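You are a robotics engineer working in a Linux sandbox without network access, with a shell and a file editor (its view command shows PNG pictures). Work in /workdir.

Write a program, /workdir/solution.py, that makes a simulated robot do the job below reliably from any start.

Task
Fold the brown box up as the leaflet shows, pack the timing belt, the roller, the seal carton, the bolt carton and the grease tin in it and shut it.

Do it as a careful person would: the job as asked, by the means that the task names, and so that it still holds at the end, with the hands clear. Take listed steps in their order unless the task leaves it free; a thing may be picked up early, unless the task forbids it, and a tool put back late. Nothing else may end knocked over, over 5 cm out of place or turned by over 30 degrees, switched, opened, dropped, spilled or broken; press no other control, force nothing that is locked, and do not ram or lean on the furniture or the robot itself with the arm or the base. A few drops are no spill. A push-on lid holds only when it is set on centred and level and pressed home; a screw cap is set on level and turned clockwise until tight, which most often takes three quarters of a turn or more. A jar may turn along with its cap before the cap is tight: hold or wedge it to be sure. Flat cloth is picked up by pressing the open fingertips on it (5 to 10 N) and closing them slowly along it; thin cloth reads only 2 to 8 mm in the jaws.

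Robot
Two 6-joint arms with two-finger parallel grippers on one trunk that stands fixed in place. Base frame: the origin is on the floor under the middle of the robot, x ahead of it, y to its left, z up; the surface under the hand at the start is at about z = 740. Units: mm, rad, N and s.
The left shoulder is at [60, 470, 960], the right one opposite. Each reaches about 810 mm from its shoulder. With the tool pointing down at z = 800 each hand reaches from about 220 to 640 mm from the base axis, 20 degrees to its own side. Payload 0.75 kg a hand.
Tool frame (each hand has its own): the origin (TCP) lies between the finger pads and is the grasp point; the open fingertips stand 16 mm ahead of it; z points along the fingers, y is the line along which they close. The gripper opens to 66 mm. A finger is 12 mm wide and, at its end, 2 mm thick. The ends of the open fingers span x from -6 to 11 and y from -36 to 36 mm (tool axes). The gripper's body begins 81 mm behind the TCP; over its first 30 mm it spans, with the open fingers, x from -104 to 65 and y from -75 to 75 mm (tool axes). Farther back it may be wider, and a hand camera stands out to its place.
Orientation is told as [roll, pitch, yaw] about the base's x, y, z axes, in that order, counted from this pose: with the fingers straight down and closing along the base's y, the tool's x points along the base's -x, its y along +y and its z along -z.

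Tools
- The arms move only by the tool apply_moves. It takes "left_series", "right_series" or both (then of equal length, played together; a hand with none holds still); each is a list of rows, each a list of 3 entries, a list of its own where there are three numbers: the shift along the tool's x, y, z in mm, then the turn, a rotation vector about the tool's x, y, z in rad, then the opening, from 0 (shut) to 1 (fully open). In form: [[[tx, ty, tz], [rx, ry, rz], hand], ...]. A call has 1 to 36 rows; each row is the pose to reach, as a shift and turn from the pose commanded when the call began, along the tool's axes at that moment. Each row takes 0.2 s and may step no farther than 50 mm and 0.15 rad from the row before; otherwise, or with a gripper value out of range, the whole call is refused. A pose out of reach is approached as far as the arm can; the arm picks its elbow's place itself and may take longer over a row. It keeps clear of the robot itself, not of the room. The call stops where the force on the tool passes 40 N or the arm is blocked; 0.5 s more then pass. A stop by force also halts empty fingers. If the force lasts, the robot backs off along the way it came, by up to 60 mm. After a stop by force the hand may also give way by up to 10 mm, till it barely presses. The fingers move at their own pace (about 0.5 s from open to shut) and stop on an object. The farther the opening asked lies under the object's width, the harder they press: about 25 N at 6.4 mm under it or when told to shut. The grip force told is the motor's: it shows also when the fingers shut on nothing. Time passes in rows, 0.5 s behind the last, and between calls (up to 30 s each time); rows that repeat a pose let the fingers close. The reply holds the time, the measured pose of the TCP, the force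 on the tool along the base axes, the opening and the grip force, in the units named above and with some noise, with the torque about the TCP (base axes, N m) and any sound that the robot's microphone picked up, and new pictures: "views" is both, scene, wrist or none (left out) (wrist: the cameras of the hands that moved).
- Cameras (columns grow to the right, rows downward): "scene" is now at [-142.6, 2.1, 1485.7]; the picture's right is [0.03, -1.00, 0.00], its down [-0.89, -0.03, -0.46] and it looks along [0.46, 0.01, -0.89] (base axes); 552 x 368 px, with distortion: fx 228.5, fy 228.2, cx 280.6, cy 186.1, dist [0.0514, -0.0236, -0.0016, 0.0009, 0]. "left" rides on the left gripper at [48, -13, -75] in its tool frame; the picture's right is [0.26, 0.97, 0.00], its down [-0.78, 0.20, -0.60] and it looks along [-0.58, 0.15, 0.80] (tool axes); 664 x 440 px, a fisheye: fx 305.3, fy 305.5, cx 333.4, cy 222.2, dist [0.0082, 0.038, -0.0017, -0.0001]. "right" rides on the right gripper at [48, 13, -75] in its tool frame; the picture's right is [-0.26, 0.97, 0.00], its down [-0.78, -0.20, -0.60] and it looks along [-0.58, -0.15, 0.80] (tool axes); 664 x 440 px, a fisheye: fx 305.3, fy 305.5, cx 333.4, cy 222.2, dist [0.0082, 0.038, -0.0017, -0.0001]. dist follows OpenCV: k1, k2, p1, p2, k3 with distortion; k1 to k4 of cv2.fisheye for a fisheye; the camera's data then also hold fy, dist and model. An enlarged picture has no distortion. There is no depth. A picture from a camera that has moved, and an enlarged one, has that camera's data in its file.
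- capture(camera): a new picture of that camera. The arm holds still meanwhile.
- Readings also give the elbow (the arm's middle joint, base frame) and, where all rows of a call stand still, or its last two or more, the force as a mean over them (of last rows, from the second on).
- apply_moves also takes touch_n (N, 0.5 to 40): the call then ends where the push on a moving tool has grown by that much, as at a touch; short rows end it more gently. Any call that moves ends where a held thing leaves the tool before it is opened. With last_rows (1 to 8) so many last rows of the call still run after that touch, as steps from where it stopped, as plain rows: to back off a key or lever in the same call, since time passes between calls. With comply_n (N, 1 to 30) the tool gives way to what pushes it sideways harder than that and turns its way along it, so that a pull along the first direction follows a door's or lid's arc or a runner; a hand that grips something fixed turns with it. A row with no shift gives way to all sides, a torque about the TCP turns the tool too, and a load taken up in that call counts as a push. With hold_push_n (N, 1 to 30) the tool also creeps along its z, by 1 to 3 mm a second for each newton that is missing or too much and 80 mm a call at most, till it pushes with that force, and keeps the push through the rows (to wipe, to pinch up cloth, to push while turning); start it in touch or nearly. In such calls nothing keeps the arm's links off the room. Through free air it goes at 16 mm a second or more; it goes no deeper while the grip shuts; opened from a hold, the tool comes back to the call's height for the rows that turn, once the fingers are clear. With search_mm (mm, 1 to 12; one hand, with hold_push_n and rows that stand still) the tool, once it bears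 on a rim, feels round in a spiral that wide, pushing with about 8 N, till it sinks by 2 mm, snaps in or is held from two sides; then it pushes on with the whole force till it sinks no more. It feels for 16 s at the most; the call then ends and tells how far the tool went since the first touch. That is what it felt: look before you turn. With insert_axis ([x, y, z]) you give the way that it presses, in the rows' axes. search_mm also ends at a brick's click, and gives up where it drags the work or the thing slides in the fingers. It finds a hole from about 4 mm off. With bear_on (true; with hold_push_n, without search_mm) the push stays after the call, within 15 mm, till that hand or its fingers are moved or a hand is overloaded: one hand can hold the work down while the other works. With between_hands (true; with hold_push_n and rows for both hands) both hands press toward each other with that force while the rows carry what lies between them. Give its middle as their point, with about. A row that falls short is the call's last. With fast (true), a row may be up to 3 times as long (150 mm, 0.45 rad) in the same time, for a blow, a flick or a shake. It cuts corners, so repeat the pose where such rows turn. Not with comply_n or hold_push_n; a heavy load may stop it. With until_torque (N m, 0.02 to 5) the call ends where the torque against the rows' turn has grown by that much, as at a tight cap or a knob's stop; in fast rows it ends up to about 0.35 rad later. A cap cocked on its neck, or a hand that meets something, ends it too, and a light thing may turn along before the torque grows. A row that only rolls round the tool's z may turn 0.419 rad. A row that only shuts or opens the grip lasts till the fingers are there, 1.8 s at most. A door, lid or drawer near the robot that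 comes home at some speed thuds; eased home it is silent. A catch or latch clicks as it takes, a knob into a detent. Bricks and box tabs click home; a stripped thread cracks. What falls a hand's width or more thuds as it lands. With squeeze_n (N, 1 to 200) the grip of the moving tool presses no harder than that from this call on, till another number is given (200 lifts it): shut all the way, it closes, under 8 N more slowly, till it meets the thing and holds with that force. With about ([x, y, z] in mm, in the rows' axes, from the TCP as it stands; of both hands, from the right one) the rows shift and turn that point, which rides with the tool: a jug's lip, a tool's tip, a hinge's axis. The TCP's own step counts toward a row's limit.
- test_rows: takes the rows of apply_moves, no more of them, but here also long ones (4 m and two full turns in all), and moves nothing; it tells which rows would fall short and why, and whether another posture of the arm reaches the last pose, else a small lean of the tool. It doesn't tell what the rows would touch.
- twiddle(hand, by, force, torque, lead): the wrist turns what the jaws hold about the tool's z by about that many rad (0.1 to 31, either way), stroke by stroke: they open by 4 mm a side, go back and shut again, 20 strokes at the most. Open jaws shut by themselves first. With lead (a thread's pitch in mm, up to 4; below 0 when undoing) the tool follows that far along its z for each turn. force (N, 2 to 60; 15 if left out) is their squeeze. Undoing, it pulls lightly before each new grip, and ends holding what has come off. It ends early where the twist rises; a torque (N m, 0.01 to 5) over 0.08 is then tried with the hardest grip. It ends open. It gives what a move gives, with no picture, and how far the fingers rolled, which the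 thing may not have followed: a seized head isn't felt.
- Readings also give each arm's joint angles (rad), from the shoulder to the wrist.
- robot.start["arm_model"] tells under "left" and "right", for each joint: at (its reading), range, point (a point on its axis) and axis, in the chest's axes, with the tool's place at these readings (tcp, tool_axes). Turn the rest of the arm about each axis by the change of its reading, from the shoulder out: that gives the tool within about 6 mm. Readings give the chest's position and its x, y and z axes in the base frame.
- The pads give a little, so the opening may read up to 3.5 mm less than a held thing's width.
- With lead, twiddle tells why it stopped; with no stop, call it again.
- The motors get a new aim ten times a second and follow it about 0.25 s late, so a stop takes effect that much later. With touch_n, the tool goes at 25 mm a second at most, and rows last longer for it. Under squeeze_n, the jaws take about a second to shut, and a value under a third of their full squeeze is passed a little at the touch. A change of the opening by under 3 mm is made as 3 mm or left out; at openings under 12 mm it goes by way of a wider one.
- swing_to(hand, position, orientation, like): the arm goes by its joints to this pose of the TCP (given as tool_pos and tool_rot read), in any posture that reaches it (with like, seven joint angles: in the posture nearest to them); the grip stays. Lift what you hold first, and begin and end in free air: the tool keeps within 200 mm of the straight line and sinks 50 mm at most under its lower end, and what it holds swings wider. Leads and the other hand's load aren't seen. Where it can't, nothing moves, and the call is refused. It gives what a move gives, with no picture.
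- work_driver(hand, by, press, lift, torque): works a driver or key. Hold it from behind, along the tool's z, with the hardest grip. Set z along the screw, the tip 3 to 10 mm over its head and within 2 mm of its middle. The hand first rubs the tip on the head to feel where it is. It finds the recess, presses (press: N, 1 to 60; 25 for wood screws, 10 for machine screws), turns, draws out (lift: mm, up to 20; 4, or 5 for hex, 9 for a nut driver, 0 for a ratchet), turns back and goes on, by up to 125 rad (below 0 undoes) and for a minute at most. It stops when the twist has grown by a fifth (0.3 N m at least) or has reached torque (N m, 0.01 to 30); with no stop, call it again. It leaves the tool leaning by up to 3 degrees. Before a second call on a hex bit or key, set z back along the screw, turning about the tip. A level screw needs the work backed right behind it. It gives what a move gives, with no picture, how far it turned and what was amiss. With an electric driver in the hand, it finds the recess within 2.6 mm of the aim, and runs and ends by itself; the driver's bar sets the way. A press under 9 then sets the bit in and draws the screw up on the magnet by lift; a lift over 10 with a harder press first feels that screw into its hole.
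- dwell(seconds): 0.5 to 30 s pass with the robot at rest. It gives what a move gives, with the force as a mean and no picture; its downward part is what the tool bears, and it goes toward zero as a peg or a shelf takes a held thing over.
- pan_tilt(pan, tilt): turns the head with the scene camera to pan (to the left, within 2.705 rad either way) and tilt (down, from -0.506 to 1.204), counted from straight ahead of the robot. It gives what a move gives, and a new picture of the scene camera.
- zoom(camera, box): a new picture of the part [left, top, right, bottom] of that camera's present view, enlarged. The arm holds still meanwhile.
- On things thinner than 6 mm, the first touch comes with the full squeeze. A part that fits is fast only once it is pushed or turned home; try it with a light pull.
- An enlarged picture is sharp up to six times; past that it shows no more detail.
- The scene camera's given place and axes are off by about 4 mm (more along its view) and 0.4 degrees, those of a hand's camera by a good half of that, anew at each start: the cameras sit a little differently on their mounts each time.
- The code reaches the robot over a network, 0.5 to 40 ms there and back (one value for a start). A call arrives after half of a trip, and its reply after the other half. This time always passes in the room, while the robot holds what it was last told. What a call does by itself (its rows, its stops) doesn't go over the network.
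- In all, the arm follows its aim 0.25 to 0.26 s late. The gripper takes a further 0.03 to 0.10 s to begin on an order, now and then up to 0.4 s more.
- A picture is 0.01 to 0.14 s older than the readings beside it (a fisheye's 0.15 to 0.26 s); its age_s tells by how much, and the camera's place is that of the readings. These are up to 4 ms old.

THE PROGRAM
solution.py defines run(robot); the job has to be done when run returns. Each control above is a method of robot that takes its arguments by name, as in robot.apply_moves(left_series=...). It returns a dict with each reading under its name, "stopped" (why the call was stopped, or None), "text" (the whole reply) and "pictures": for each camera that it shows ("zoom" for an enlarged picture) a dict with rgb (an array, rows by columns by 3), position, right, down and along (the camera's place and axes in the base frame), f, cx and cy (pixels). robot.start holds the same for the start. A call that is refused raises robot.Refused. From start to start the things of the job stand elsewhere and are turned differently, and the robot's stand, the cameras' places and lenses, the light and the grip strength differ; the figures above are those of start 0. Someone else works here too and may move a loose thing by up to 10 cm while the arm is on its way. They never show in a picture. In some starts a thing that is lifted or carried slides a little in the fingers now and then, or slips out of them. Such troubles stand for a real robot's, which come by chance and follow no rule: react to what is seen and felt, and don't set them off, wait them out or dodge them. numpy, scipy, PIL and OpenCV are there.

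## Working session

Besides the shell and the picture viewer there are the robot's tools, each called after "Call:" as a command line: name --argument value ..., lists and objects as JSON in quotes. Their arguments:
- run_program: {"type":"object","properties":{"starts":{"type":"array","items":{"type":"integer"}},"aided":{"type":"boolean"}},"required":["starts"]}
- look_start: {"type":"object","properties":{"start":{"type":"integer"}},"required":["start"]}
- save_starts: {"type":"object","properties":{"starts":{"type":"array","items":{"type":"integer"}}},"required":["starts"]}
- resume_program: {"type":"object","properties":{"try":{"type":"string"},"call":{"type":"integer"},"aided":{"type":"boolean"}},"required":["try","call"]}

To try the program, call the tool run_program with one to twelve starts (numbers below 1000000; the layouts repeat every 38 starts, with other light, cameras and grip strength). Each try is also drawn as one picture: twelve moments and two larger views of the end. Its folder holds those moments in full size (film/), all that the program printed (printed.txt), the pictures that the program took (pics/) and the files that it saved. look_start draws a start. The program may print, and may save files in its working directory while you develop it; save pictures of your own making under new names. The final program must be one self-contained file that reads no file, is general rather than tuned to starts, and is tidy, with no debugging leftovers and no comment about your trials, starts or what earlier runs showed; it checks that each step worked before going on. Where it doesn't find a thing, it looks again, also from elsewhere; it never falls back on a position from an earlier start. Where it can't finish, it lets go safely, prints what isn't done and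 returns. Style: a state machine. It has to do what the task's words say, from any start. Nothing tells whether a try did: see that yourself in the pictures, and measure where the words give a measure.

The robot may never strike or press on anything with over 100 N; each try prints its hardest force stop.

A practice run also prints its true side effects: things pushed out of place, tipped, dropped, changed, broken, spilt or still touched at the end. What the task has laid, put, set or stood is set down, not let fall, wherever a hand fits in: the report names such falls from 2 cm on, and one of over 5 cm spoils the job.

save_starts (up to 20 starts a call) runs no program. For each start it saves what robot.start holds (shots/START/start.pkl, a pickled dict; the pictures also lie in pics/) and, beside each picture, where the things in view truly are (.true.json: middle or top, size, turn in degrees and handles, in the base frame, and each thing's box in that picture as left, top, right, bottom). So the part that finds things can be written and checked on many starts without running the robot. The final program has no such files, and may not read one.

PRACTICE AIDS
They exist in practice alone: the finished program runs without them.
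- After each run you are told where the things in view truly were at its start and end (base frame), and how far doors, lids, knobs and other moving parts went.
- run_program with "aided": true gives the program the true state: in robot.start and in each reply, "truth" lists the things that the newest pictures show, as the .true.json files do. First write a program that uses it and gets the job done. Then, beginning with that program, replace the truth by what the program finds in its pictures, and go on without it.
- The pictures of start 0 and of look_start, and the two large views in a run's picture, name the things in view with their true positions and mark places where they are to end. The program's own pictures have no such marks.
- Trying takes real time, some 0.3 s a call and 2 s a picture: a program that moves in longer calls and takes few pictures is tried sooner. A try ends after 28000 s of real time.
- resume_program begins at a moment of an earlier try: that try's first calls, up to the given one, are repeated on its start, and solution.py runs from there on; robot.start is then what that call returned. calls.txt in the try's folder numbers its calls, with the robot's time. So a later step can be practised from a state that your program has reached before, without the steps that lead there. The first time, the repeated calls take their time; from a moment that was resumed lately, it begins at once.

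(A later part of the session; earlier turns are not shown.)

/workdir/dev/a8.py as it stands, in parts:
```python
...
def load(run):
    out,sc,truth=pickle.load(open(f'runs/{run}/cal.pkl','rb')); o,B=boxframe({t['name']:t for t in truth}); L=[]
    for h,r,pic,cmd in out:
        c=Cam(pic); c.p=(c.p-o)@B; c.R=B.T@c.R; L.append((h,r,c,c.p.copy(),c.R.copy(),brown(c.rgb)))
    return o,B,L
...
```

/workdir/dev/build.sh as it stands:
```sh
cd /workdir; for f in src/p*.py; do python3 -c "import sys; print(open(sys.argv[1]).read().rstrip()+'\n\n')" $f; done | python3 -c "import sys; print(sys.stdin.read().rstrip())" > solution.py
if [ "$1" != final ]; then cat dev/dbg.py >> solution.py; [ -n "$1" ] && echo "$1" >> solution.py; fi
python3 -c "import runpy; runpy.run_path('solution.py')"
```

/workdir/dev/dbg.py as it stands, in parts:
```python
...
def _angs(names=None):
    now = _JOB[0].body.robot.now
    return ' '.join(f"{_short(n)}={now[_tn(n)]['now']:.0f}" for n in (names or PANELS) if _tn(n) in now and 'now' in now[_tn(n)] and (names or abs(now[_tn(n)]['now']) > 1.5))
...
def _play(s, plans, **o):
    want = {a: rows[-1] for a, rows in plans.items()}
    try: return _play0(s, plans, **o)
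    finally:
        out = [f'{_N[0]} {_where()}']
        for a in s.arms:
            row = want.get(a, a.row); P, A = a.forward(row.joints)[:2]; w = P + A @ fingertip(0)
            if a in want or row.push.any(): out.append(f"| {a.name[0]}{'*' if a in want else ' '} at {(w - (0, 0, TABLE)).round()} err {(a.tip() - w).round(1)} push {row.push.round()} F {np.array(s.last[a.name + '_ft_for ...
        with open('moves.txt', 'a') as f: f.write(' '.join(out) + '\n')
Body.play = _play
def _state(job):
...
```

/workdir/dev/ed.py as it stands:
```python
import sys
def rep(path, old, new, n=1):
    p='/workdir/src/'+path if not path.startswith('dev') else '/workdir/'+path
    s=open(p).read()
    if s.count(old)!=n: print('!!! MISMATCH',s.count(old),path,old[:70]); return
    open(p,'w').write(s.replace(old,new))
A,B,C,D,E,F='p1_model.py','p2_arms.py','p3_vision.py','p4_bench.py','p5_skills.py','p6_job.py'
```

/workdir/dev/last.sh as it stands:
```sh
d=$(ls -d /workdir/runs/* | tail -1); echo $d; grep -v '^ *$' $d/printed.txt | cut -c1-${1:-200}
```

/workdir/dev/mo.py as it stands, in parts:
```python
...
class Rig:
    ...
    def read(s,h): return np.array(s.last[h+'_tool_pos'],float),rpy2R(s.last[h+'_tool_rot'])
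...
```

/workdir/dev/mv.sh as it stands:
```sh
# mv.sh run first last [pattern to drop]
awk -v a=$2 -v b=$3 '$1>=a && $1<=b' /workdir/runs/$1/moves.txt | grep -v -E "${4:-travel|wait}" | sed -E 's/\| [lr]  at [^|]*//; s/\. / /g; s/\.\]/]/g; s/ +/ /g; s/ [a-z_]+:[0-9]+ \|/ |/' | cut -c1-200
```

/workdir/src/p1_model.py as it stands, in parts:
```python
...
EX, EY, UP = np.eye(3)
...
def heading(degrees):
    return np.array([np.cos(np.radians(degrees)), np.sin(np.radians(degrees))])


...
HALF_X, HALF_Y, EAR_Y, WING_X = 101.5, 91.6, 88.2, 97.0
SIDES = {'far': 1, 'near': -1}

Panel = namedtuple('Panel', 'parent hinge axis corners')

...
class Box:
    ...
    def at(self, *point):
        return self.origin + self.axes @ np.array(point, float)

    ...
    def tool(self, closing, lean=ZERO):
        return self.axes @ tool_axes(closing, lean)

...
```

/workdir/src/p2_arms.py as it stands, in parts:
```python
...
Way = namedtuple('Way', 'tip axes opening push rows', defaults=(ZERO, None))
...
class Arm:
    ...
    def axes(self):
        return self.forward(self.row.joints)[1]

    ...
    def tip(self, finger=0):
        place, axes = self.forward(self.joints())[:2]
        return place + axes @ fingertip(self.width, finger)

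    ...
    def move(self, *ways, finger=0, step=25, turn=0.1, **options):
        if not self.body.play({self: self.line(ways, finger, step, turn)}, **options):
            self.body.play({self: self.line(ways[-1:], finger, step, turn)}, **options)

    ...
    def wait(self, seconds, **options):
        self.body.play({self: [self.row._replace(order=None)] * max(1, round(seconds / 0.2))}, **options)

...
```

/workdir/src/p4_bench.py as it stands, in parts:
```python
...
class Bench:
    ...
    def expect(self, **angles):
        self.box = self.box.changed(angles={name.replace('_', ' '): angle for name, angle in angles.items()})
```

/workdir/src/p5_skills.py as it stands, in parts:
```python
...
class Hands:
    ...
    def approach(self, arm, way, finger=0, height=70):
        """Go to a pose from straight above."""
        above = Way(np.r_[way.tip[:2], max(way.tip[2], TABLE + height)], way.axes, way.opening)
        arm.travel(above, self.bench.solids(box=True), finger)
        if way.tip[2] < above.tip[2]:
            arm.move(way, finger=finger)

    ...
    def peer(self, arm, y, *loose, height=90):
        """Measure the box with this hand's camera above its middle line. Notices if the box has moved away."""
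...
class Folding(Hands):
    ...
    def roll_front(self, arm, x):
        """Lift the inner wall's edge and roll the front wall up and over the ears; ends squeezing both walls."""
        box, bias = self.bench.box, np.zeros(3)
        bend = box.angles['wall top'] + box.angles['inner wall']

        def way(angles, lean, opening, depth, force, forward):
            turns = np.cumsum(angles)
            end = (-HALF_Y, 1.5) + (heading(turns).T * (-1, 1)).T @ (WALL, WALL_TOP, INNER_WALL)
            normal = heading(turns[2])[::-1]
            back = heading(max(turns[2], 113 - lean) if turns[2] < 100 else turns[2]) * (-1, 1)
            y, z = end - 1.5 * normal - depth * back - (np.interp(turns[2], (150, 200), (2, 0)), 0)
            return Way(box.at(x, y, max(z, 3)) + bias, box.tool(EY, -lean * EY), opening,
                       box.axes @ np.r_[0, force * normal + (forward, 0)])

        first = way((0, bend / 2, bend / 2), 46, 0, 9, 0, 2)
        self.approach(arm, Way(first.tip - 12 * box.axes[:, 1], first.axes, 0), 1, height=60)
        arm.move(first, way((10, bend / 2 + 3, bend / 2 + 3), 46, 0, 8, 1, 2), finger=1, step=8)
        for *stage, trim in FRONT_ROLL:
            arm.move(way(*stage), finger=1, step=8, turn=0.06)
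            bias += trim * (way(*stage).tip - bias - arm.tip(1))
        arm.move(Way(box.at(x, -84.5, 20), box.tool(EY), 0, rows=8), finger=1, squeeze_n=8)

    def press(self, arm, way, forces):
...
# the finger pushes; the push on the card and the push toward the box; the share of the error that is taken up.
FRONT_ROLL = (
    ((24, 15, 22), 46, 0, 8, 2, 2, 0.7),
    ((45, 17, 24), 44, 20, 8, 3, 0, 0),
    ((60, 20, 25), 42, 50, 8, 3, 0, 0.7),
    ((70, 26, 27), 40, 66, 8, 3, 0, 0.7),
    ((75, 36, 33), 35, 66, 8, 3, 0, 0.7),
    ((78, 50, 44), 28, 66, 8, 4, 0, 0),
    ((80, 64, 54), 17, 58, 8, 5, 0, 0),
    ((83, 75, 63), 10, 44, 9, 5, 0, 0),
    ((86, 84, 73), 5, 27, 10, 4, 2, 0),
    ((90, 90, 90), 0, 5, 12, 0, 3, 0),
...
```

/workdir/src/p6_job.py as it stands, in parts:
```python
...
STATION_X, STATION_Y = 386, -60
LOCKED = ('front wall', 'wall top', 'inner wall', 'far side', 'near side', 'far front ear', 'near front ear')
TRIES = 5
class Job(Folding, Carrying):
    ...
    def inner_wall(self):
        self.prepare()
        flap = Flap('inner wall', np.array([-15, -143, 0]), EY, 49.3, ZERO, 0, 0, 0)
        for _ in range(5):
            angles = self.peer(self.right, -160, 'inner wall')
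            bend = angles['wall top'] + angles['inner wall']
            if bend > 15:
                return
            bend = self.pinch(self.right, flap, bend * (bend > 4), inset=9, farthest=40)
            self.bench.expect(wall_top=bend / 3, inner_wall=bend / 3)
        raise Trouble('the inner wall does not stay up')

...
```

```bash
cd /workdir; sh dev/last.sh 170 | grep -v 'look.*\] s '; sh dev/mv.sh 075_start13 335 440 | grep -E 'pinch|roll_front|press' | sed -E 's/ raise_flap:[0-9]+//' | head -40
```

```text
/workdir/runs/075_start13
restored /workdir/runs/074_start13/st_560.8_381.pkl 560.8
== fold the far front ear in @call 303 t=562
  look1[312] r q=0.99 at [391.8 -61.6   1.2] err [4.6 4.6 0.6] ffe=-40/-40 nbe=88/74
  look2[330] r q=0.99 at [392.2 -61.1   1.4] err [4.6 4.9 0.6] ffe=105/117 fbe=82/75 nbe=88/75
== bend the inner wall @call 333 t=621
  look4[338] r q=0.99 at [392.3 -61.4   1.4] err [4.7 4.8 0.6] iw=0/0 ffe=105/89 nbe=88/74
   level -2.2
  look5[350] r q=0.99 at [393.2 -59.4   1.5] err [4.8 5.4 0.5] iw=4/-0 ffe=105/89 nbe=88/74
   level -2.0
  look6[362] r q=0.99 at [394.4 -57.2   1.7] err [4.8 5.8 0.3] iw=8/1 ffe=105/89 nbe=88/74
== lock the front wall @call 363 t=683
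  look8[372] r q=0.99 at [395.3 -58.8   1.7] err [4.5 4.4 0.6] iw=8/1 fs=92/91 ffe=105/89 nbe=88/74
  look9[375] r q=0.99 at [395.3 -58.8   1.7] err [4.5 4.4 0.6] iw=8/1 ffe=105/89 ns=91/90 nbe=88/74
  look10[378] r q=0.99 at [395.6 -58.6   1.8] err [4.8 4.8 0.5] iw=8/1 ffe=105/89 nbe=88/74
  roll_front[392] w=20.3 fw=89 wt=97 iw=62 fs=91 ffe=90 fbe=76 ns=90 nbe=74
Failed to lock the front wall: the inner wall did not come down.
== lock the front wall @call 397 t=748
  look12[405] r q=0.94 at [398.7 -85.1   1.5] err [  5.1 -19.3   0.5] fw=90/49 wt=90/56 iw=90/33 fs=92/91 nbe=88/74
Failed to lock the front wall: the box has been moved.
== lock the front wall @call 410 t=780
Not done: lock the front wall, raise the far wing, raise the near wing, raise the flap, pack the timing belt, pack the roller, pack the seal carton, pack the bolt carton,
final fw=49 wt=56 iw=33 nfe=89
340 approach:1066 pinch:1180 | r* at [ 381 -229 13] err [0.6 3.5 1.2] push [0 0 0] F [-0 -0 2] w 65.9/66 g 0
341 pinch:1182 | r* at [ 381 -229 4] err [-1.9 1.2 1.1] push [ 0 0 -10] F [-3 -2 18] w 65.9/66 g 0
342 pinch:1182 | r* at [ 381 -229 5] err [-1.7 1.8 -0.3] push [ 0 0 -10] F [-4 -4 12] w 65.7/66 g 0
343 pinch:1188 | r* at [ 381 -225 3] err [-1 2 -0] push [ 0 0 -10] F [0 0 1] w 59.8/59 g 0
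344 pinch:1190 | r* at [ 381 -223 3] err [-0.8 0 -0.4] push [ 0 0 -22] F [-2 -4 22] w 59.4/49 g 10
345 pinch:1198 | r* at [ 381 -217 20] err [-0.9 -1.1 1.1] push [ 0 0 -22] F [-5 -7 24] w 53.8/46 g 7
346 pinch:1199 | r* at [ 381 -222 24] err [-0.4 -1.5 -0.4] push [ 0 0 -22] F [ 0 0 14] w 63.6/66 g 0
347 pinch:1201 | r* at [ 381 -227 64] err [0.5 2.4 0.4] push [0 0 0] F [ 0 1 -2] w 65.9/66 g 0
352 approach:1066 pinch:1180 | r* at [ 383 -227 13] err [0.9 2.7 2.1] push [0 0 0] F [0 0 1] w 65.9/66 g 0
353 pinch:1182 | r* at [ 383 -227 4] err [-2.2 0.7 1.2] push [ 0 0 -10] F [-4 -2 19] w 65.9/66 g 0
354 pinch:1182 | r* at [ 383 -227 5] err [-1.9 1.2 -0.4] push [ 0 0 -10] F [-3 -4 12] w 65.5/66 g 0
355 pinch:1188 | r* at [ 383 -223 3] err [-1.4 0.3 -0.4] push [ 0 0 -10] F [-3 -4 7] w 58.2/58 g 0
356 pinch:1190 | r* at [ 383 -221 3] err [-1.1 -1.6 -0.5] push [ 0 0 -22] F [-4 -6 22] w 57.7/48 g 10
357 pinch:1198 | r* at [ 382 -214 19] err [-0.6 -4.1 1.2] push [ 0 0 -22] F [-5 -7 24] w 51.1/44 g 8
358 pinch:1199 | r* at [ 383 -220 24] err [-0.2 -3.2 -0.6] push [ 0 0 -22] F [ 0 -2 14] w 63.4/66 g 0
359 pinch:1201 | r* at [ 383 -225 64] err [-0.1 2 1.4] push [0 0 0] F [ 0 -1 -3] w 65.7/66 g 0
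380 approach:1066 roll_front:1313 | r* at [ 447 -258 6] err [-1.6 3.4 0.6] push [0 0 0] F [-4 -0 2] w 0.0/0 g 20
381 roll_front:1314 | r* at [ 446 -241 28] err [-1 2 0.2] push [-0 3 1] F [ 2 -3 -2] w 0.0/0 g 20
382 roll_front:1316 | r* at [ 446 -220 57] err [-1.2 4.1 0.8] push [-0 4 1] F [ 1 -2 0] w 0.0/0 g 20
383 roll_front:1316 | r* at [ 446 -202 72] err [-1.6 3.4 -0.7] push [-0 3 0] F [ 0 -2 -2] w 19.7/20 g 0
384 roll_front:1316 | r* at [ 445 -189 69] err [-1.1 5.6 3 ] push [-0 3 -1] F [-4 -3 1] w 50.1/50 g 0
385 roll_front:1316 | r* at [ 445 -177 62] err [-2.1 4.2 0.7] push [-0 3 -2] F [-3 -4 3] w 65.5/66 g 0
386 roll_front:1316 | r* at [ 445 -162 57] err [-1.7 6.1 1.6] push [-0 2 -2] F [-3 -2 5] w 65.9/66 g 1
387 roll_front:1316 | r* at [ 445 -153 43] err [-1.5 6.1 2.4] push [-0 1 -4] F [-3 -0 6] w 65.9/66 g 1
388 roll_front:1316 | r* at [ 445 -148 32] err [-0.7 2.2 0.9] push [ 0 -2 -5] F [-4 -2 7] w 57.5/58 g 1
389 roll_front:1316 | r* at [ 445 -147 23] err [0.8 2.4 2.6] push [ 0 -3 -4] F [-4 -1 7] w 44.7/44 g 2
390 roll_front:1316 | r* at [ 445 -147 16] err [0.4 6.4 4.3] push [ 0 -2 -2] F [-2 2 5] w 28.1/27 g 2
391 roll_front:1316 | r* at [ 445 -148 14] err [0.3 7.8 6.7] push [-0 3 0] F [-5 -5 8] w 19.7/5 g 26
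392 roll_front:1318 | r* at [ 443 -142 20] err [1.7 1.1 0.7] push [0 0 0] F [-1 -3 -4] w 20.3/0 g 9
```

```bash
cd /workdir; python3 - <<'E'
import pickle
for k in (4,5,6,10,12):
    d=pickle.load(open(f'runs/075_start13/look{k:03d}.pkl','rb'))
    print(k,[(n,round(d['angles'][n]),round(d['got'][1][n]),d['true'][1].get(n)) for n in ('front wall','wall top','inner wall')])
E
grep -n "def lock" -A30 dev/fold.py | head -50; grep -h "truly" /dev/null; ls dev | tr '\n' ' '
```

```text
4 [('front wall', 0, 0, -0.0), ('wall top', 0, 0, 0.3), ('inner wall', 0, 0, 0.1)]
5 [('front wall', 0, 0, -0.0), ('wall top', 6, 6, 8.8), ('inner wall', 6, 4, -0.5)]
6 [('front wall', 0, 0, -0.0), ('wall top', 9, 9, 13.7), ('inner wall', 9, 8, 0.6)]
10 [('front wall', 0, 0, 0.0), ('wall top', 9, 9, 13.7), ('inner wall', 8, 8, 0.6)]
12 [('front wall', 90, 90, 49.3), ('wall top', 90, 90, 55.9), ('inner wall', 90, 90, 32.7)]
a10.py a11.py a12.py a13.py a14.py a15.py a16.py a17.py a5.py a6.py a7.py a8.py a9.py b1.py b2.py b3.py b4.py base.py build.sh c1.py cal_obs.pkl cam.py dbg.py e1.py e10.py e11.py e12.py e13.py e14.py e15.py e16.py e17.py e18.py e19.py e2.py e20.py e21.py e22.py e23.py e24.py e25.py e26.py e27.py e28.py e29.py e3.py e30.py e31.py e32.py e33.py e34.py e35.py e36.py e37.py e38.py e39.py e4.py e40.py e41.py e5.py e6.py e7.py e8.py e9.py ed.py fold.py h.py kin.py last.sh lib0.py lid.py mk.sh mo.py mont.py mv.sh o.png pack.py poses.npy v1.py v2.py zm.py 
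```

```bash
cd /workdir; python3 - <<'EOF'
exec(open('/workdir/dev/ed.py').read())
rep('dev/dbg.py',"f.write(' '.join(out) + '\\n')","f.write(' '.join(out) + ' # ' + _angs() + '\\n')")
rep(E,"""        box, bias = self.bench.box, np.zeros(3)
        bend = box.angles['wall top'] + box.angles['inner wall']

        def way(angles, lean, opening, depth, force, forward):
            turns = np.cumsum(angles)
""","""        box, bias = self.bench.box, np.zeros(3)
        start = np.array([box.angles[name] for name in FRONT])

        def way(angles, lean, opening, depth, force, forward):
            turns = np.cumsum(np.maximum(angles, start))
""")
rep(E,"""        first = way((0, bend / 2, bend / 2), 46, 0, 9, 0, 2)
        self.approach(arm, Way(first.tip - 12 * box.axes[:, 1], first.axes, 0), 1, height=60)
        arm.move(first, way((10, bend / 2 + 3, bend / 2 + 3), 46, 0, 8, 1, 2), finger=1, step=8)
        for *stage, trim in FRONT_ROLL:
            arm.move(way(*stage), finger=1, step=8, turn=0.06)
            bias += trim * (way(*stage).tip - bias - arm.tip(1))
        arm.move(Way(box.at(x, -84.5, 20), box.tool(EY), 0, rows=8), finger=1, squeeze_n=8)
""","""        stages = [stage for stage in FRONT_ROLL if sum(stage[0]) > start.sum() - 15]
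        first = way(start, *stages[0][1:3], 9, 0, 0)
        behind = np.r_[0, -heading(start.sum())[::-1]] if start.sum() > 60 else -EY
        self.approach(arm, Way(first.tip + 12 * box.axes @ behind, first.axes, first.opening), 1, height=60)
        arm.move(first, finger=1, step=8)
        for *stage, trim in stages:
            arm.move(way(*stage), finger=1, step=8, turn=0.06)
            error = way(*stage).tip - arm.tip(1)
            bias += trim * (error - bias) if trim >= 0 else (2 - error[2]) * UP
        for lean in (0, 8, 16):
            if arm.width > 11:
                arm.move(Way(arm.tip() + 4 * UP, box.tool(EY, -lean * EY), 0, rows=4))
        arm.move(Way(box.at(x, -84.5, 20), box.tool(EY), 0, rows=8), finger=1, squeeze_n=8)
""")
rep(E,"""FRONT_ROLL = (
    ((24, 15, 22), 46, 0, 8, 2, 2, 0.7),""","""FRONT_ROLL = (
    ((10, 12, 10), 46, 0, 8, 1, 2, 0),
    ((24, 15, 22), 46, 0, 8, 2, 2, 0.7),""")
rep(E,"""    ((80, 64, 54), 17, 58, 8, 5, 0, 0),
    ((83, 75, 63), 10, 44, 9, 5, 0, 0),
    ((86, 84, 73), 5, 27, 10, 4, 2, 0),""","""    ((80, 64, 54), 17, 58, 8, 5, 0, 0),
    ((83, 75, 63), 10, 44, 9, 5, 0, -1),
    ((86, 84, 73), 5, 27, 10, 4, 2, -1),""")
rep(A,"SIDES = {'far': 1, 'near': -1}\n","SIDES = {'far': 1, 'near': -1}\nFRONT = ('front wall', 'wall top', 'inner wall')\n")
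rep(F,"LOCKED = ('front wall', 'wall top', 'inner wall', 'far side'","LOCKED = (*FRONT, 'far side'")
rep(F,"self.bench.expect(wall_top=bend / 3, inner_wall=bend / 3)","self.bench.expect(wall_top=bend / 2, inner_wall=0)")
rep(F,"""            angles = self.peer(self.right, -160, 'inner wall')
            bend = angles['wall top'] + angles['inner wall']
            if bend > 15:""","""            angles = self.peer(self.right, -160, 'wall top')
            bend = angles['wall top'] + angles['inner wall']
            if bend > 12:""")
EOF
sh dev/build.sh "STOP_AT='raise the far wing'; MAX_FAIL=1"
```

```text
(no output)
```

Call:
resume_program --try "075_start13" --call 363 --aided true

```text
start 13: the program ran to its end; ended at 754 s after 39 calls; force stops 0; side effects: none; picture: runs/076_start13/film.png
truly, at the start (base frame, mm): brown box middle [442.0, -35.0, 741.0], turned 11.0 degrees; timing belt middle [571.0, -476.0, 753.0], turned 46.0 degrees; brown box inside top [442.0, -34.0, 743.0], turned 11.0 degrees; roller middle [442.0, -368.0, 753.0], turned -108.0 degrees; seal carton middle [327.0, 390.0, 751.0], turned -64.0 degrees; bolt carton middle [462.0, 466.0, 752.0], turned 13.0 degrees; grease tin middle [612.0, 274.0, 752.0], turned -44.0 degrees; brown box left lid wing middle [284.0, 167.0, 741.0], turned to 0.0 degrees (shut 90.0, open 0.0); brown box lid middle [398.0, 187.0, 741.0], turned to 0.0 degrees (shut 90.0, open 0.0); brown box left back ear middle [296.0, 53.0, 741.0], turned to 0.0 degrees (shut 90.0, open 0.0); brown box back wall middle [419.0, 78.0, 741.0], turned to -0.0 degrees (shut 90.0, open 0.0); brown box left side middle [319.0, -60.0, 741.0], turned to 0.0 degrees (shut 90.0, open 0.0); brown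 box lid flap middle [377.0, 291.0, 741.0], turned to 0.0 degrees (shut 90.0, open 0.0); brown box left front ear middle [342.0, -175.0, 741.0], turned to -0.0 degrees (shut 90.0, open 0.0); brown box right lid wing middle [511.0, 212.0, 741.0], turned to 0.0 degrees (shut 90.0, open 0.0); brown box right back ear middle [543.0, 102.0, 741.0], turned to 0.0 degrees (shut 90.0, open 0.0)
truly, at the end (base frame, mm): brown box middle [393.0, -65.0, 741.0], turned 1.0 degrees; timing belt middle [571.0, -476.0, 753.0], turned 46.0 degrees; brown box inside top [393.0, -63.0, 743.0], turned 1.0 degrees; roller middle [408.0, -465.0, 753.0], turned -107.0 degrees; seal carton middle [327.0, 390.0, 751.0], turned -64.0 degrees; bolt carton middle [462.0, 466.0, 752.0], turned 13.0 degrees; grease tin middle [612.0, 274.0, 752.0], turned -44.0 degrees; vice jaw middle [233.0, -780.0, 950.0], slid to -0.0 (shut 0.0, open 80.0); vice screw bar middle [158.0, -780.0, 926.0], turned to -0.0 degrees (shut 0.0, open 200.0); brown box lid flap middle [387.0, 267.0, 742.0], turned to 0.2 degrees (shut 90.0, open 0.0); scrap tray middle [475.0, 710.0, 753.0], turned -90.0 degrees; brown box wall top middle [395.0, -186.0, 782.0], turned to 56.1 degrees (shut 90.0, open 0.0); brown box inner wall middle [395.0, -166.0, 800.0], turned to 35.1 degrees (shut 90.0, open 0.0); brown box left front ear middle [322.0, -155.0, 765.0], turned to 89.3 degrees (shut 90.0, open 0.0); brown box left lid wing middle [273.0, 162.0, 742.0], turned to 0.2 degrees (shut 90.0, open 0.0); brown box front wall middle [395.0, -172.0, 760.0], turned to 50.8 degrees (shut 90.0, open 0.0)
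truly, parts that move: brown box left lid wing turns from 90 (shut) to 0 (open) degrees: 0 at the start, 0 to 0.2 on the way, 0.2 at the end; brown box lid turns from 90 (shut) to 0 (open) degrees: 0 at the start, -0.2 to 0 on the way, -0.2 at the end; brown box left back ear turns from 90 (shut) to 0 (open) degrees: 0 at the start, 0 to 74.7 on the way, 73.8 at the end; brown box back wall turns from 90 (shut) to 0 (open) degrees: -0 at the start, -0 to 0.6 on the way, 0 at the end; brown box left side turns from 90 (shut) to 0 (open) degrees: 0 at the start, 0 to 92.2 on the way, 90.1 at the end; brown box lid flap turns from 90 (shut) to 0 (open) degrees: 0 at the start, 0 to 0.2 on the way, 0.2 at the end; brown box left front ear turns from 90 (shut) to 0 (open) degrees: -0 at the start, -0 to 92.2 on the way, 89.3 at the end; brown box right lid wing turns from 90 (shut) to 0 (open) degrees: 0 at the start, 0 to 0 on the way, 0 at the end
```

```bash
cd /workdir; sh dev/mv.sh 076_start13 378 440 | grep -E 'roll_front|press' | sed -E 's/ (fs|ffe|fbe|ns|nfe|nbe)=[-0-9]+//g' | head -40; grep -n "def lock" -B22 -A32 dev/e2[5-9].py dev/e3*.py | tail -60 | cut -c1-220
```

```text
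381 approach:1067 roll_front:1316 | r* at [ 447 -258 5] err [-1 3.7 1.2] push [0 0 0] F [-2 0 2] w 0.0/0 g 19 # wt=14
382 roll_front:1317 | r* at [ 447 -246 5] err [ 0.2 -0.7 -0.2] push [0 0 0] F [-4 -3 2] w 0.0/0 g 20 # wt=14
383 roll_front:1319 | r* at [ 446 -241 28] err [0.3 2.9 1.3] push [-0 3 1] F [ 2 -4 -2] w 0.0/0 g 20 # fw=6 wt=25 iw=7
384 roll_front:1319 | r* at [ 446 -220 57] err [-0 4.2 0.4] push [-0 4 1] F [ 1 -3 -5] w 0.0/0 g 20 # fw=20 wt=34 iw=11
385 roll_front:1319 | r* at [ 445 -202 72] err [-0.4 3.5 0 ] push [-0 3 0] F [ 1 -2 -4] w 19.7/20 g 0 # fw=44 wt=31 iw=10
386 roll_front:1319 | r* at [ 445 -189 70] err [-0.9 5.6 2.5] push [-0 3 -1] F [-3 -3 1] w 50.0/50 g 0 # fw=62 wt=30 iw=10
387 roll_front:1319 | r* at [ 445 -177 63] err [-2.1 3.3 0.2] push [-0 3 -2] F [-2 -4 2] w 65.4/66 g 0 # fw=76 wt=28 iw=8
388 roll_front:1319 | r* at [ 445 -161 58] err [-1.5 4 1.1] push [-0 2 -2] F [-3 -3 5] w 65.8/66 g 0 # fw=90 wt=29 iw=8
389 roll_front:1319 | r* at [ 445 -151 44] err [-1.4 4.3 2.2] push [-0 1 -4] F [-2 -2 6] w 65.9/66 g 1 # fw=90 wt=60 iw=13
390 roll_front:1319 | r* at [ 445 -146 33] err [-1.1 1.9 0.1] push [ 0 -2 -5] F [-5 -3 7] w 57.5/58 g 1 # fw=90 wt=98 iw=13
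391 roll_front:1319 | r* at [ 445 -145 24] err [0.3 1.9 3.2] push [ 0 -3 -4] F [-4 -0 7] w 44.4/44 g 1 # fw=91 wt=99 iw=36
392 roll_front:1319 | r* at [ 445 -145 23] err [0.2 6.1 4.7] push [ 0 -2 -2] F [-3 1 6] w 28.0/27 g 2 # fw=90 wt=98 iw=46
393 roll_front:1319 | r* at [ 445 -147 27] err [-0.6 5.6 -0 ] push [-0 3 0] F [-1 -3 -3] w 18.1/5 g 24 # fw=90 wt=98 iw=59
394 roll_front:1324 | r* at [ 444 -141 31] err [-0.2 -0 -3.1] push [0 0 0] F [-3 -4 -5] w 17.9/0 g 23 # fw=90 wt=97 iw=60
395 roll_front:1324 | r* at [ 444 -141 32] err [ 0.1 -1.2 -3.8] push [0 0 0] F [ 4 3 -5] w 16.5/0 g 20 # fw=89 wt=96 iw=63
396 roll_front:1324 | r* at [ 444 -142 32] err [ 0.2 -0.8 -2.7] push [0 0 0] F [ 5 3 -4] w 16.1/0 g 18 # fw=89 wt=96 iw=63
397 roll_front:1325 | r* at [ 443 -142 20] err [ 2 -0.4 7.5] push [0 0 0] F [-10 -8 12] w 17.6/0 g 9 # fw=89 wt=96 iw=63
```

```bash
cd /workdir; for f in $(grep -l "^(90, 90, 90)" runs/*/printed.txt | tail -3); do echo $f; grep -E "^\((7[58]|8[036]|90), " -A0 $f | cut -c1-230 | tail -8; grep -A8 "^(90, 90, 90)" $f | tail -7 | cut -c1-200; done; sed -n 112,140p dev/fold.py
```

```text
runs/037_start3/printed.txt
(75, 36, 33) err [ 0.6 -2.  -1.4] F [-3.  -0.6  7.1] w 66.0 fw=82 iw=35 lfe=87 rfe=88 wt=22 box [402, -126, 741] 0
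(78, 50, 44) err [ 0.2 -2.7 -2.2] F [-4.5 -1.2 10.7] w 66.0 fw=88 iw=61 lfe=96 ls=77 rfe=94 box [402, -126, 741] 0
(80, 64, 54) err [-0.1 -3.  -8.5] F [-10.9  -4.9  24.1] w 58.9 fw=92 iw=78 lfe=100 ls=81 rfe=98 wt=20 box [402, -126, 741] 0
(83, 75, 63) err [-2.6 -4.6 -6.3] F [-5.4  1.8 17.5] w 45.7 iw=101 lfe=92 ls=83 rfe=92 wt=23 box [402, -126, 741] 0
(86, 84, 73) err [ -2.9  -7.5 -10.5] F [-6.8 -2.2 21.4] w 31.8 fw=89 iw=109 lfe=90 rfe=89 wt=26 box [402, -126, 741] 0
(90, 90, 90) err [ -3.2 -13.7  -8.4] F [-4.  -5.2 18.5] w 25.7 iw=115 ls=85 wt=33 box [402, -126, 741] 0
(90, 90, 90) err [ -3.6 -10.8  -6.1] F [ -7.7 -11.2  18.8] w 22.7 iw=117 wt=38 box [402, -126, 741] 0
(90, 90, 90) err [ -3.2 -13.7  -8.4] F [-4.  -5.2 18.5] w 25.7 iw=115 ls=85 wt=33 box [402, -126, 741] 0
(90, 90, 90) err [ -3.6 -10.8  -6.1] F [ -7.7 -11.2  18.8] w 22.7 iw=117 wt=38 box [402, -126, 741] 0
                                                                                                                                                                                                        
runs/038_start3/printed.txt
(75, 36, 33) err [-0.2  0.6  0.4] F [-2.8 -1.3  1.2] w 65.6  box [381, -163, 741] -7
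(78, 50, 44) err [-1.7  1.8  0.5] F [-2.3 -1.9  1.2] w 65.6  box [381, -163, 741] -7
(80, 64, 54) err [-1.5  4.7  2.7] F [-2.7 -1.3  0.7] w 56.8  box [381, -163, 741] -7
(83, 75, 63) err [-4.8  6.7  2.6] F [-2.6 -1.7  0.7] w 43.8  box [381, -163, 741] -7
(86, 84, 73) err [-5.1  2.5  0.6] F [-3.2 -2.5  1.4] w 27.2  box [381, -163, 741] -7
(90, 90, 90) err [-3.1 -6.1 -2.2] F [-1.6 -1.9 -0.2] w 5.5  box [381, -163, 741] -7
(90, 90, 90) err [ -0.2 -11.8  -3.7] F [-1.7 -3.   1.6] w 0.0  box [381, -163, 741] -7
(90, 90, 90) err [-3.1 -6.1 -2.2] F [-1.6 -1.9 -0.2] w 5.5  box [381, -163, 741] -7
(90, 90, 90) err [ -0.2 -11.8  -3.7] F [-1.7 -3.   1.6] w 0.0  box [381, -163, 741] -7
                                                                                                                                                                                                        
runs/040_start3/printed.txt
(75, 36, 33) err [ 0.4 -2.4 -1.5] F [-3.9 -1.4  6.6] w 66.0 fw=82 iw=36 lfe=89 rfe=89 wt=24 box [401, -130, 741] -1
(78, 50, 44) err [0.1 0.8 0.9] F [-2.8 -0.2  4.7] w 66.0 iw=49 wt=43 box [401, -130, 741] -1
(80, 64, 54) err [-0.2  4.8  3.8] F [-2.8 -0.8  5.4] w 57.8 rs=89 wt=73 box [401, -130, 741] -1
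(83, 75, 63) err [-0.2  5.5  2.5] F [-4.3  0.9  4.7] w 44.5 fw=86 iw=68 wt=75 box [401, -130, 741] -1
(86, 84, 73) err [-0.8  2.3  1.3] F [-2.8  0.1  4.3] w 27.5 fw=88 iw=77 wt=80 box [401, -130, 741] -1
(90, 90, 90) err [-1.1 -3.8 -0.6] F [-4.8 -6.   6.5] w 16.7 fw=90 iw=88 box [401, -130, 741] -1
(90, 90, 90) err [-1.4 -3.9 -0. ] F [ -7.1 -10.9   5.5] w 17.0 iw=91 wt=76 box [401, -130, 741] -1
(90, 90, 90) err [-1.1 -3.8 -0.6] F [-4.8 -6.   6.5] w 16.7 fw=90 iw=88 box [401, -130, 741] -1
(90, 90, 90) err [-1.4 -3.9 -0. ] F [ -7.1 -10.9   5.5] w 17.0 iw=91 wt=76 box [401, -130, 741] -1
                                                                                                                                                                                                        
    go(((90,90,90),-3,0,12,0,6))
```

```bash
cd /workdir; for r in 041 042 043 044 045 046 047; do f=$(ls runs/${r}_*/printed.txt | head -1); echo $f; grep -v '^ *$' $f | cut -c1-190 | tail -16; done
```

```text
runs/041_start3/printed.txt
restored 0.0 /workdir/runs/040_start3/st.pkl
start tip+ [  3.8 -76.6  15.5] F [ -6.5 -10.5   6.9] w 17.0 23.1 [90.5, 76.0, 91.0, 90.0, 90.0, 89.6, None]
{'name': 'brown box inner wall', 'centre': [399.0, -209.0, 768.0], 'handles': [[399.0, -206.0, 753.0]], 'moves': 'turns', 'axis': [-1.0, 0.02, 0.0], 'pivot': [399.0, -215.0, 791.0], 'now': 9
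{'name': 'brown box wall top', 'centre': [399.0, -218.0, 790.0], 'moves': 'turns', 'axis': [-1.0, 0.02, 0.0], 'pivot': [399.0, -221.0, 789.0], 'now': 76.0, 'shut_open': [90.0, 0.0]}
{'name': 'brown box front wall', 'centre': [399.0, -221.0, 766.0], 'moves': 'turns', 'axis': [-1.0, 0.02, 0.0], 'pivot': [399.0, -222.0, 741.0], 'now': 90.5, 'shut_open': [90.0, 0.0]}
wait tip+ [  3.8 -76.7  15.5] F [ -6.1 -11.5   6.3] w 16.8 22.6 [90.5, 75.5, 91.8, 90.0, 90.0, 89.6, None]
free tip+ [  4.  -84.9  16.1] F [-0.1 -2.1  2.8] w 8.3 22.6 [90.0, 69.6, 110.4, 89.6, 89.6, 89.6, None]
pull tip+ [  4.  -84.8  16.2] F [-1.   2.6  4.9] w 8.3 22.2 [90.0, 69.4, 110.6, 89.6, 89.6, 89.6, None]
lift tip+ [  4.  -84.8  16.2] F [-2.  -3.  -3.7] w 8.4 22.1 [90.0, 69.4, 110.6, 89.6, 89.6, 89.6, None]
down tip+ [  4.2 -84.9  16.1] F [-0.4 -3.   7. ] w 8.4 22.3 [90.0, 69.4, 110.7, 89.6, 89.6, 89.6, None]
open tip+ [  1.3 -69.   16.5] F [ 1.8  1.2 -1.2] w 25.9 0.0 [87.6, 63.6, 92.8, 89.5, 89.5, 89.6, None]
up tip+ [ -2.6 -69.2  24.5] F [0.4 0.5 0. ] w 26.4 2.0 [86.9, 60.1, 90.7, 89.4, 89.4, 89.6, None]
squeeze tip+ [ -0.5 -84.3  25. ] F [-0.7 -2.4 -1.3] w 8.6 12.3 [90.2, 66.9, 113.0, 89.7, 89.7, 89.5, None]
down tip+ [ -0.4 -84.4  25. ] F [-1.8 -3.1 -0.3] w 8.6 12.3 [90.1, 66.9, 113.0, 89.7, 89.7, 89.5, None]
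open tip+ [  0.6 -61.8  28.4] F [ 1.4  2.2 -1.4] w 40.6 0.5 [84.3, 55.0, 83.5, 89.2, 89.2, 89.5, None]
runs/042_start3/printed.txt
restored 2.0 /workdir/runs/041_start3/st.pkl
start tip+ [ -2.2 -85.   25. ] F [-0.7 -1.7 -0.9] w 8.6 11.7 [90.2, 66.9, 113.0, None, None, 89.5, 89.5]
down 10 tip+ [ -1.6 -84.5  24.1] F [-6.9 -5.6 17.7] w 8.9 12.9 [90.5, 67.9, 112.0, None, None, 89.5, 89.5]
down 16 tip+ [ -1.2 -84.9  23. ] F [-6.8 -5.8 21.8] w 8.3 23.1 [90.4, 68.2, 111.8, None, None, 89.5, 89.5]
down 22 tip+ [ -1.1 -85.   23. ] F [-6.5 -6.4 23.6] w 8.3 23.4 [90.3, 68.5, 111.5, None, None, 89.5, 89.5]
down 28 tip+ [ -1.1 -85.   23. ] F [-5.6 -4.2 29.6] w 8.3 22.8 [90.4, 69.0, 111.1, None, None, 89.5, 89.5]
free tip+ [ -1.1 -84.8  22.8] F [-8.3 -5.9  7. ] w 8.3 22.8 [90.3, 69.3, 110.8, None, None, 89.5, 89.5]
open tip+ [  1.  -63.7  24.3] F [-3.9 -0.8  1.7] w 39.6 0.6 [85.6, 56.9, 87.2, None, None, 89.5, 89.5]
runs/043_start3/printed.txt
restored 2.0 /workdir/runs/041_start3/st.pkl
start tip+ [ -2.2 -85.   25. ] F [-0.7 -1.7 -0.9] w 8.6 11.7 [90.2, 66.9, 113.0]
open tip+ [ -2.1 -73.1  29.6] F [-0.6  1.2  0. ] w 22.6 2.6 [87.0, 59.8, 91.9]
sq tip+ [ -1.3 -84.   29.9] F [-0.3 -0.7 -4.1] w 9.1 7.6 [90.5, 61.6, 116.6]
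down 10 tip+ [ -1.2 -84.6  30. ] F [ 1.1  0.2 -1.6] w 8.6 8.7 [90.4, 61.9, 117.7]
down 16 tip+ [ -1.2 -84.7  30. ] F [ 0.3 -1.2  4.7] w 8.6 8.6 [90.4, 61.9, 117.7]
down 22 tip+ [ -1.  -84.7  29.9] F [-0.1 -0.7  9.1] w 8.6 8.2 [90.3, 63.4, 116.3]
down 28 tip+ [ -1.  -84.8  29.8] F [ 1.4  0.4 12.1] w 8.6 8.8 [90.3, 64.6, 115.1]
free tip+ [ -1.2 -84.7  29.4] F [ 0.4  0.9 -5.1] w 8.6 8.6 [90.2, 65.1, 114.6]
open tip+ [ -1.3 -65.8  31.6] F [ 2.4  1.8 -0.7] w 40.6 0.1 [84.5, 52.9, 86.4]
runs/044_start3/printed.txt
restored 0.0 /workdir/runs/043_start3/st.pkl
start tip+ [ -2.  -85.   29.8] F [ 0.2 -0.2  5.3] w 8.6 8.5 [90.4, 61.9, 117.7]
down 27 tip+ [ -1.4 -84.8  21.9] F [-0.9 -1.6 13.9] w 9.4 9.9 [90.0, 69.3, 110.7]
down 24 tip+ [ -1.5 -84.8  18.8] F [-0.5  0.2 14. ] w 9.1 9.9 [90.0, 69.6, 110.5]
down 21 tip+ [ -1.4 -84.8  15.6] F [ 0.8 -0.2 14.7] w 9.4 10.0 [90.0, 69.6, 110.4]
down 18 tip+ [ -1.5 -84.8  12.6] F [ 2.1  0.9 14.2] w 9.2 9.8 [90.0, 69.7, 110.3]
down 15 tip+ [ -1.4 -84.9  10.3] F [ 1.1  1.7 14.4] w 9.1 9.8 [90.0, 69.8, 110.2]
down 12 tip+ [ -2.4 -85.1   6.9] F [ 3.3  0.9 12.8] w 9.2 10.5 [90.0, 70.1, 110.0]
free tip+ [ -2.6 -85.1   6.2] F [ 0.8 -0.1  8.4] w 8.8 9.4 [90.0, 70.2, 109.8]
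open tip+ [ -3.2 -65.3   6.1] F [1.8 2.  1.1] w 40.1 0.7 [87.3, 59.0, 94.3]
runs/045_start3/printed.txt
restored 0.0 /workdir/runs/044_start3/st.pkl
Traceback (most recent call last):
  File "solution.py", line 311, in run
    L.hop('left',W(56,-20,45),Q,66)
    ~~~~~^^^^^^^^^^^^^^^^^^^^^^^^^^
  File "solution.py", line 169, in hop
    b.play(**{h:b.jplan(h,np.r_[t[:2],max(t[2],740+z)],Q,w,side)}); b.go(h,(t,Q,w,Z3),side=side)
                ~~~~~~~^^^^^^^^^^^^^^^^^^^^^^^^^^^^^^^^^^^^^^^^^
  File "solution.py", line 106, in jplan
    q0=s.aim[h]; p=t-Q@[TIPX,side*w/2,16]; q1=best_ik(h,p,Q,q0); assert q1 is not None,(h,t)
                                                                        ^^^^^^^^^^^^^^
AssertionError: ('left', array([ 458.1, -150. ,  850. ]))
runs/046_start3/printed.txt
restored 0.0 /workdir/runs/044_start3/st.pkl
left 353.204805020117 83.59944998749356
runs/047_start3/printed.txt
restored 0.0 /workdir/runs/044_start3/st.pkl
[-0.2  0.5 -0.8]
over tip [-65.5 -89.2  71.9] F [-1.7  3.4  1.6] w 8.8 9.2 [90.0, 70.1, 109.9]
3 tip [-66.7 -86.5  47.1] F [-0.1  3.6  2.5] w 8.8 9.1 [90.0, 70.1, 109.9]
8 tip [-66.9 -84.9  40.7] F [ 0.8 -1.5  3.2] w 8.8 8.4 [90.0, 70.1, 109.9]
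13 tip [-66.9 -84.9  40.2] F [ 0.2  1.1 10.7] w 8.8 9.0 [90.0, 70.1, 109.9]
18 tip [-67.3 -84.7  39.9] F [ 0.3 -1.6 14.7] w 8.8 9.1 [90.0, 70.1, 109.9]
23 tip [-67.4 -84.7  39.8] F [ 0.1 -0.2 18.7] w 8.8 8.9 [90.0, 70.1, 109.9]
28 tip [-67.2 -84.8  39.7] F [ 0.3 -3.3 23.5] w 8.8 9.3 [90.0, 70.2, 109.9]
off tip [-66.1 -83.5  62.9] F [ 0.7 -2.  -3. ] w 8.8 9.0 [90.0, 70.2, 109.9]
open tip [-66.1 -83.6  63.4] F [ 0.8 -2.6 -3.2] w 40.2 0.7 [81.0, 48.0, 79.1]
```

```bash
cd /workdir; python3 - <<'EOF'
exec(open('/workdir/dev/ed.py').read())
rep(E,"""        for lean in (0, 8, 16):
            if arm.width > 11:
                arm.move(Way(arm.tip() + 4 * UP, box.tool(EY, -lean * EY), 0, rows=4))
""","""        arm.move(Way(box.at(x, -80, 22), box.tool(EY), 40), Way(box.at(x, -80, 8), box.tool(EY), 40))
        for pull in (0, 8, 16, 24):
            if arm.width > 11:
                arm.move(Way(box.at(x, -84.5, 7), box.tool(EY), 0, box.axes @ (0, -pull, 0), 4))
                arm.wait(1)
""")
EOF
sh dev/build.sh "STOP_AT='raise the far wing'; MAX_FAIL=1"
```

```text
(no output)
```

Call:
resume_program --try "075_start13" --call 363 --aided true

```text
start 13: the program ran to its end; ended at 785 s after 68 calls; force stops 0; side effects: none; picture: runs/077_start13/film.png
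truly, at the start (base frame, mm): brown box middle [442.0, -35.0, 741.0], turned 11.0 degrees; timing belt middle [571.0, -476.0, 753.0], turned 46.0 degrees; brown box inside top [442.0, -34.0, 743.0], turned 11.0 degrees; roller middle [442.0, -368.0, 753.0], turned -108.0 degrees; seal carton middle [327.0, 390.0, 751.0], turned -64.0 degrees; bolt carton middle [462.0, 466.0, 752.0], turned 13.0 degrees; grease tin middle [612.0, 274.0, 752.0], turned -44.0 degrees; brown box left lid wing middle [284.0, 167.0, 741.0], turned to 0.0 degrees (shut 90.0, open 0.0); brown box lid middle [398.0, 187.0, 741.0], turned to 0.0 degrees (shut 90.0, open 0.0); brown box left back ear middle [296.0, 53.0, 741.0], turned to 0.0 degrees (shut 90.0, open 0.0); brown box back wall middle [419.0, 78.0, 741.0], turned to -0.0 degrees (shut 90.0, open 0.0); brown box left side middle [319.0, -60.0, 741.0], turned to 0.0 degrees (shut 90.0, open 0.0); brown box lid flap middle [377.0, 291.0, 741.0], turned to 0.0 degrees (shut 90.0, open 0.0); brown box left front ear middle [342.0, -175.0, 741.0], turned to -0.0 degrees (shut 90.0, open 0.0); brown box right lid wing middle [511.0, 212.0, 741.0], turned to 0.0 degrees (shut 90.0, open 0.0); brown box right back ear middle [543.0, 102.0, 741.0], turned to 0.0 degrees (shut 90.0, open 0.0)
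truly, at the end (base frame, mm): brown box middle [394.0, -60.0, 742.0], turned -1.0 degrees; timing belt middle [571.0, -476.0, 753.0], turned 46.0 degrees; brown box inside top [394.0, -58.0, 743.0], turned -1.0 degrees; roller middle [408.0, -465.0, 753.0], turned -107.0 degrees; seal carton middle [327.0, 390.0, 751.0], turned -64.0 degrees; bolt carton middle [462.0, 466.0, 752.0], turned 13.0 degrees; grease tin middle [612.0, 274.0, 752.0], turned -44.0 degrees; brown box wall top middle [393.0, -148.0, 790.0], turned to 89.8 degrees (shut 90.0, open 0.0); brown box front wall middle [392.0, -151.0, 766.0], turned to 89.4 degrees (shut 90.0, open 0.0); brown box inner wall middle [393.0, -144.0, 766.0], turned to 89.3 degrees (shut 90.0, open 0.0); brown box right front ear middle [465.0, -149.0, 765.0], turned to 89.6 degrees (shut 90.0, open 0.0); brown box right side middle [495.0, -61.0, 766.0], turned to 90.5 degrees (shut 90.0, open 0.0); brown box left side middle [293.0, -58.0, 766.0], turned to 90.2 degrees (shut 90.0, open 0.0); brown box right back ear middle [471.0, 34.0, 765.0], turned to 76.2 degrees (shut 90.0, open 0.0); brown box left back ear middle [320.0, 37.0, 765.0], turned to 73.8 degrees (shut 90.0, open 0.0); brown box back wall middle [396.0, 56.0, 742.0], turned to -0.0 degrees (shut 90.0, open 0.0)
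truly, parts that move: brown box left lid wing turns from 90 (shut) to 0 (open) degrees: 0 at the start, 0 to 0.2 on the way, 0.2 at the end; brown box lid turns from 90 (shut) to 0 (open) degrees: 0 at the start, -0.2 to 0 on the way, -0.2 at the end; brown box left back ear turns from 90 (shut) to 0 (open) degrees: 0 at the start, 0 to 73.8 on the way, 73.8 at the end; brown box back wall turns from 90 (shut) to 0 (open) degrees: -0 at the start, -0.1 to 0.9 on the way, -0 at the end; brown box left side turns from 90 (shut) to 0 (open) degrees: 0 at the start, 0 to 90.4 on the way, 90.2 at the end; brown box lid flap turns from 90 (shut) to 0 (open) degrees: 0 at the start, 0 to 0.2 on the way, 0.2 at the end; brown box left front ear turns from 90 (shut) to 0 (open) degrees: -0 at the start, -0 to 91.8 on the way, 89.6 at the end; brown box right lid wing turns from 90 (shut) to 0 (open) degrees: 0 at the start, 0 to 0 on the way, 0 at the end
```

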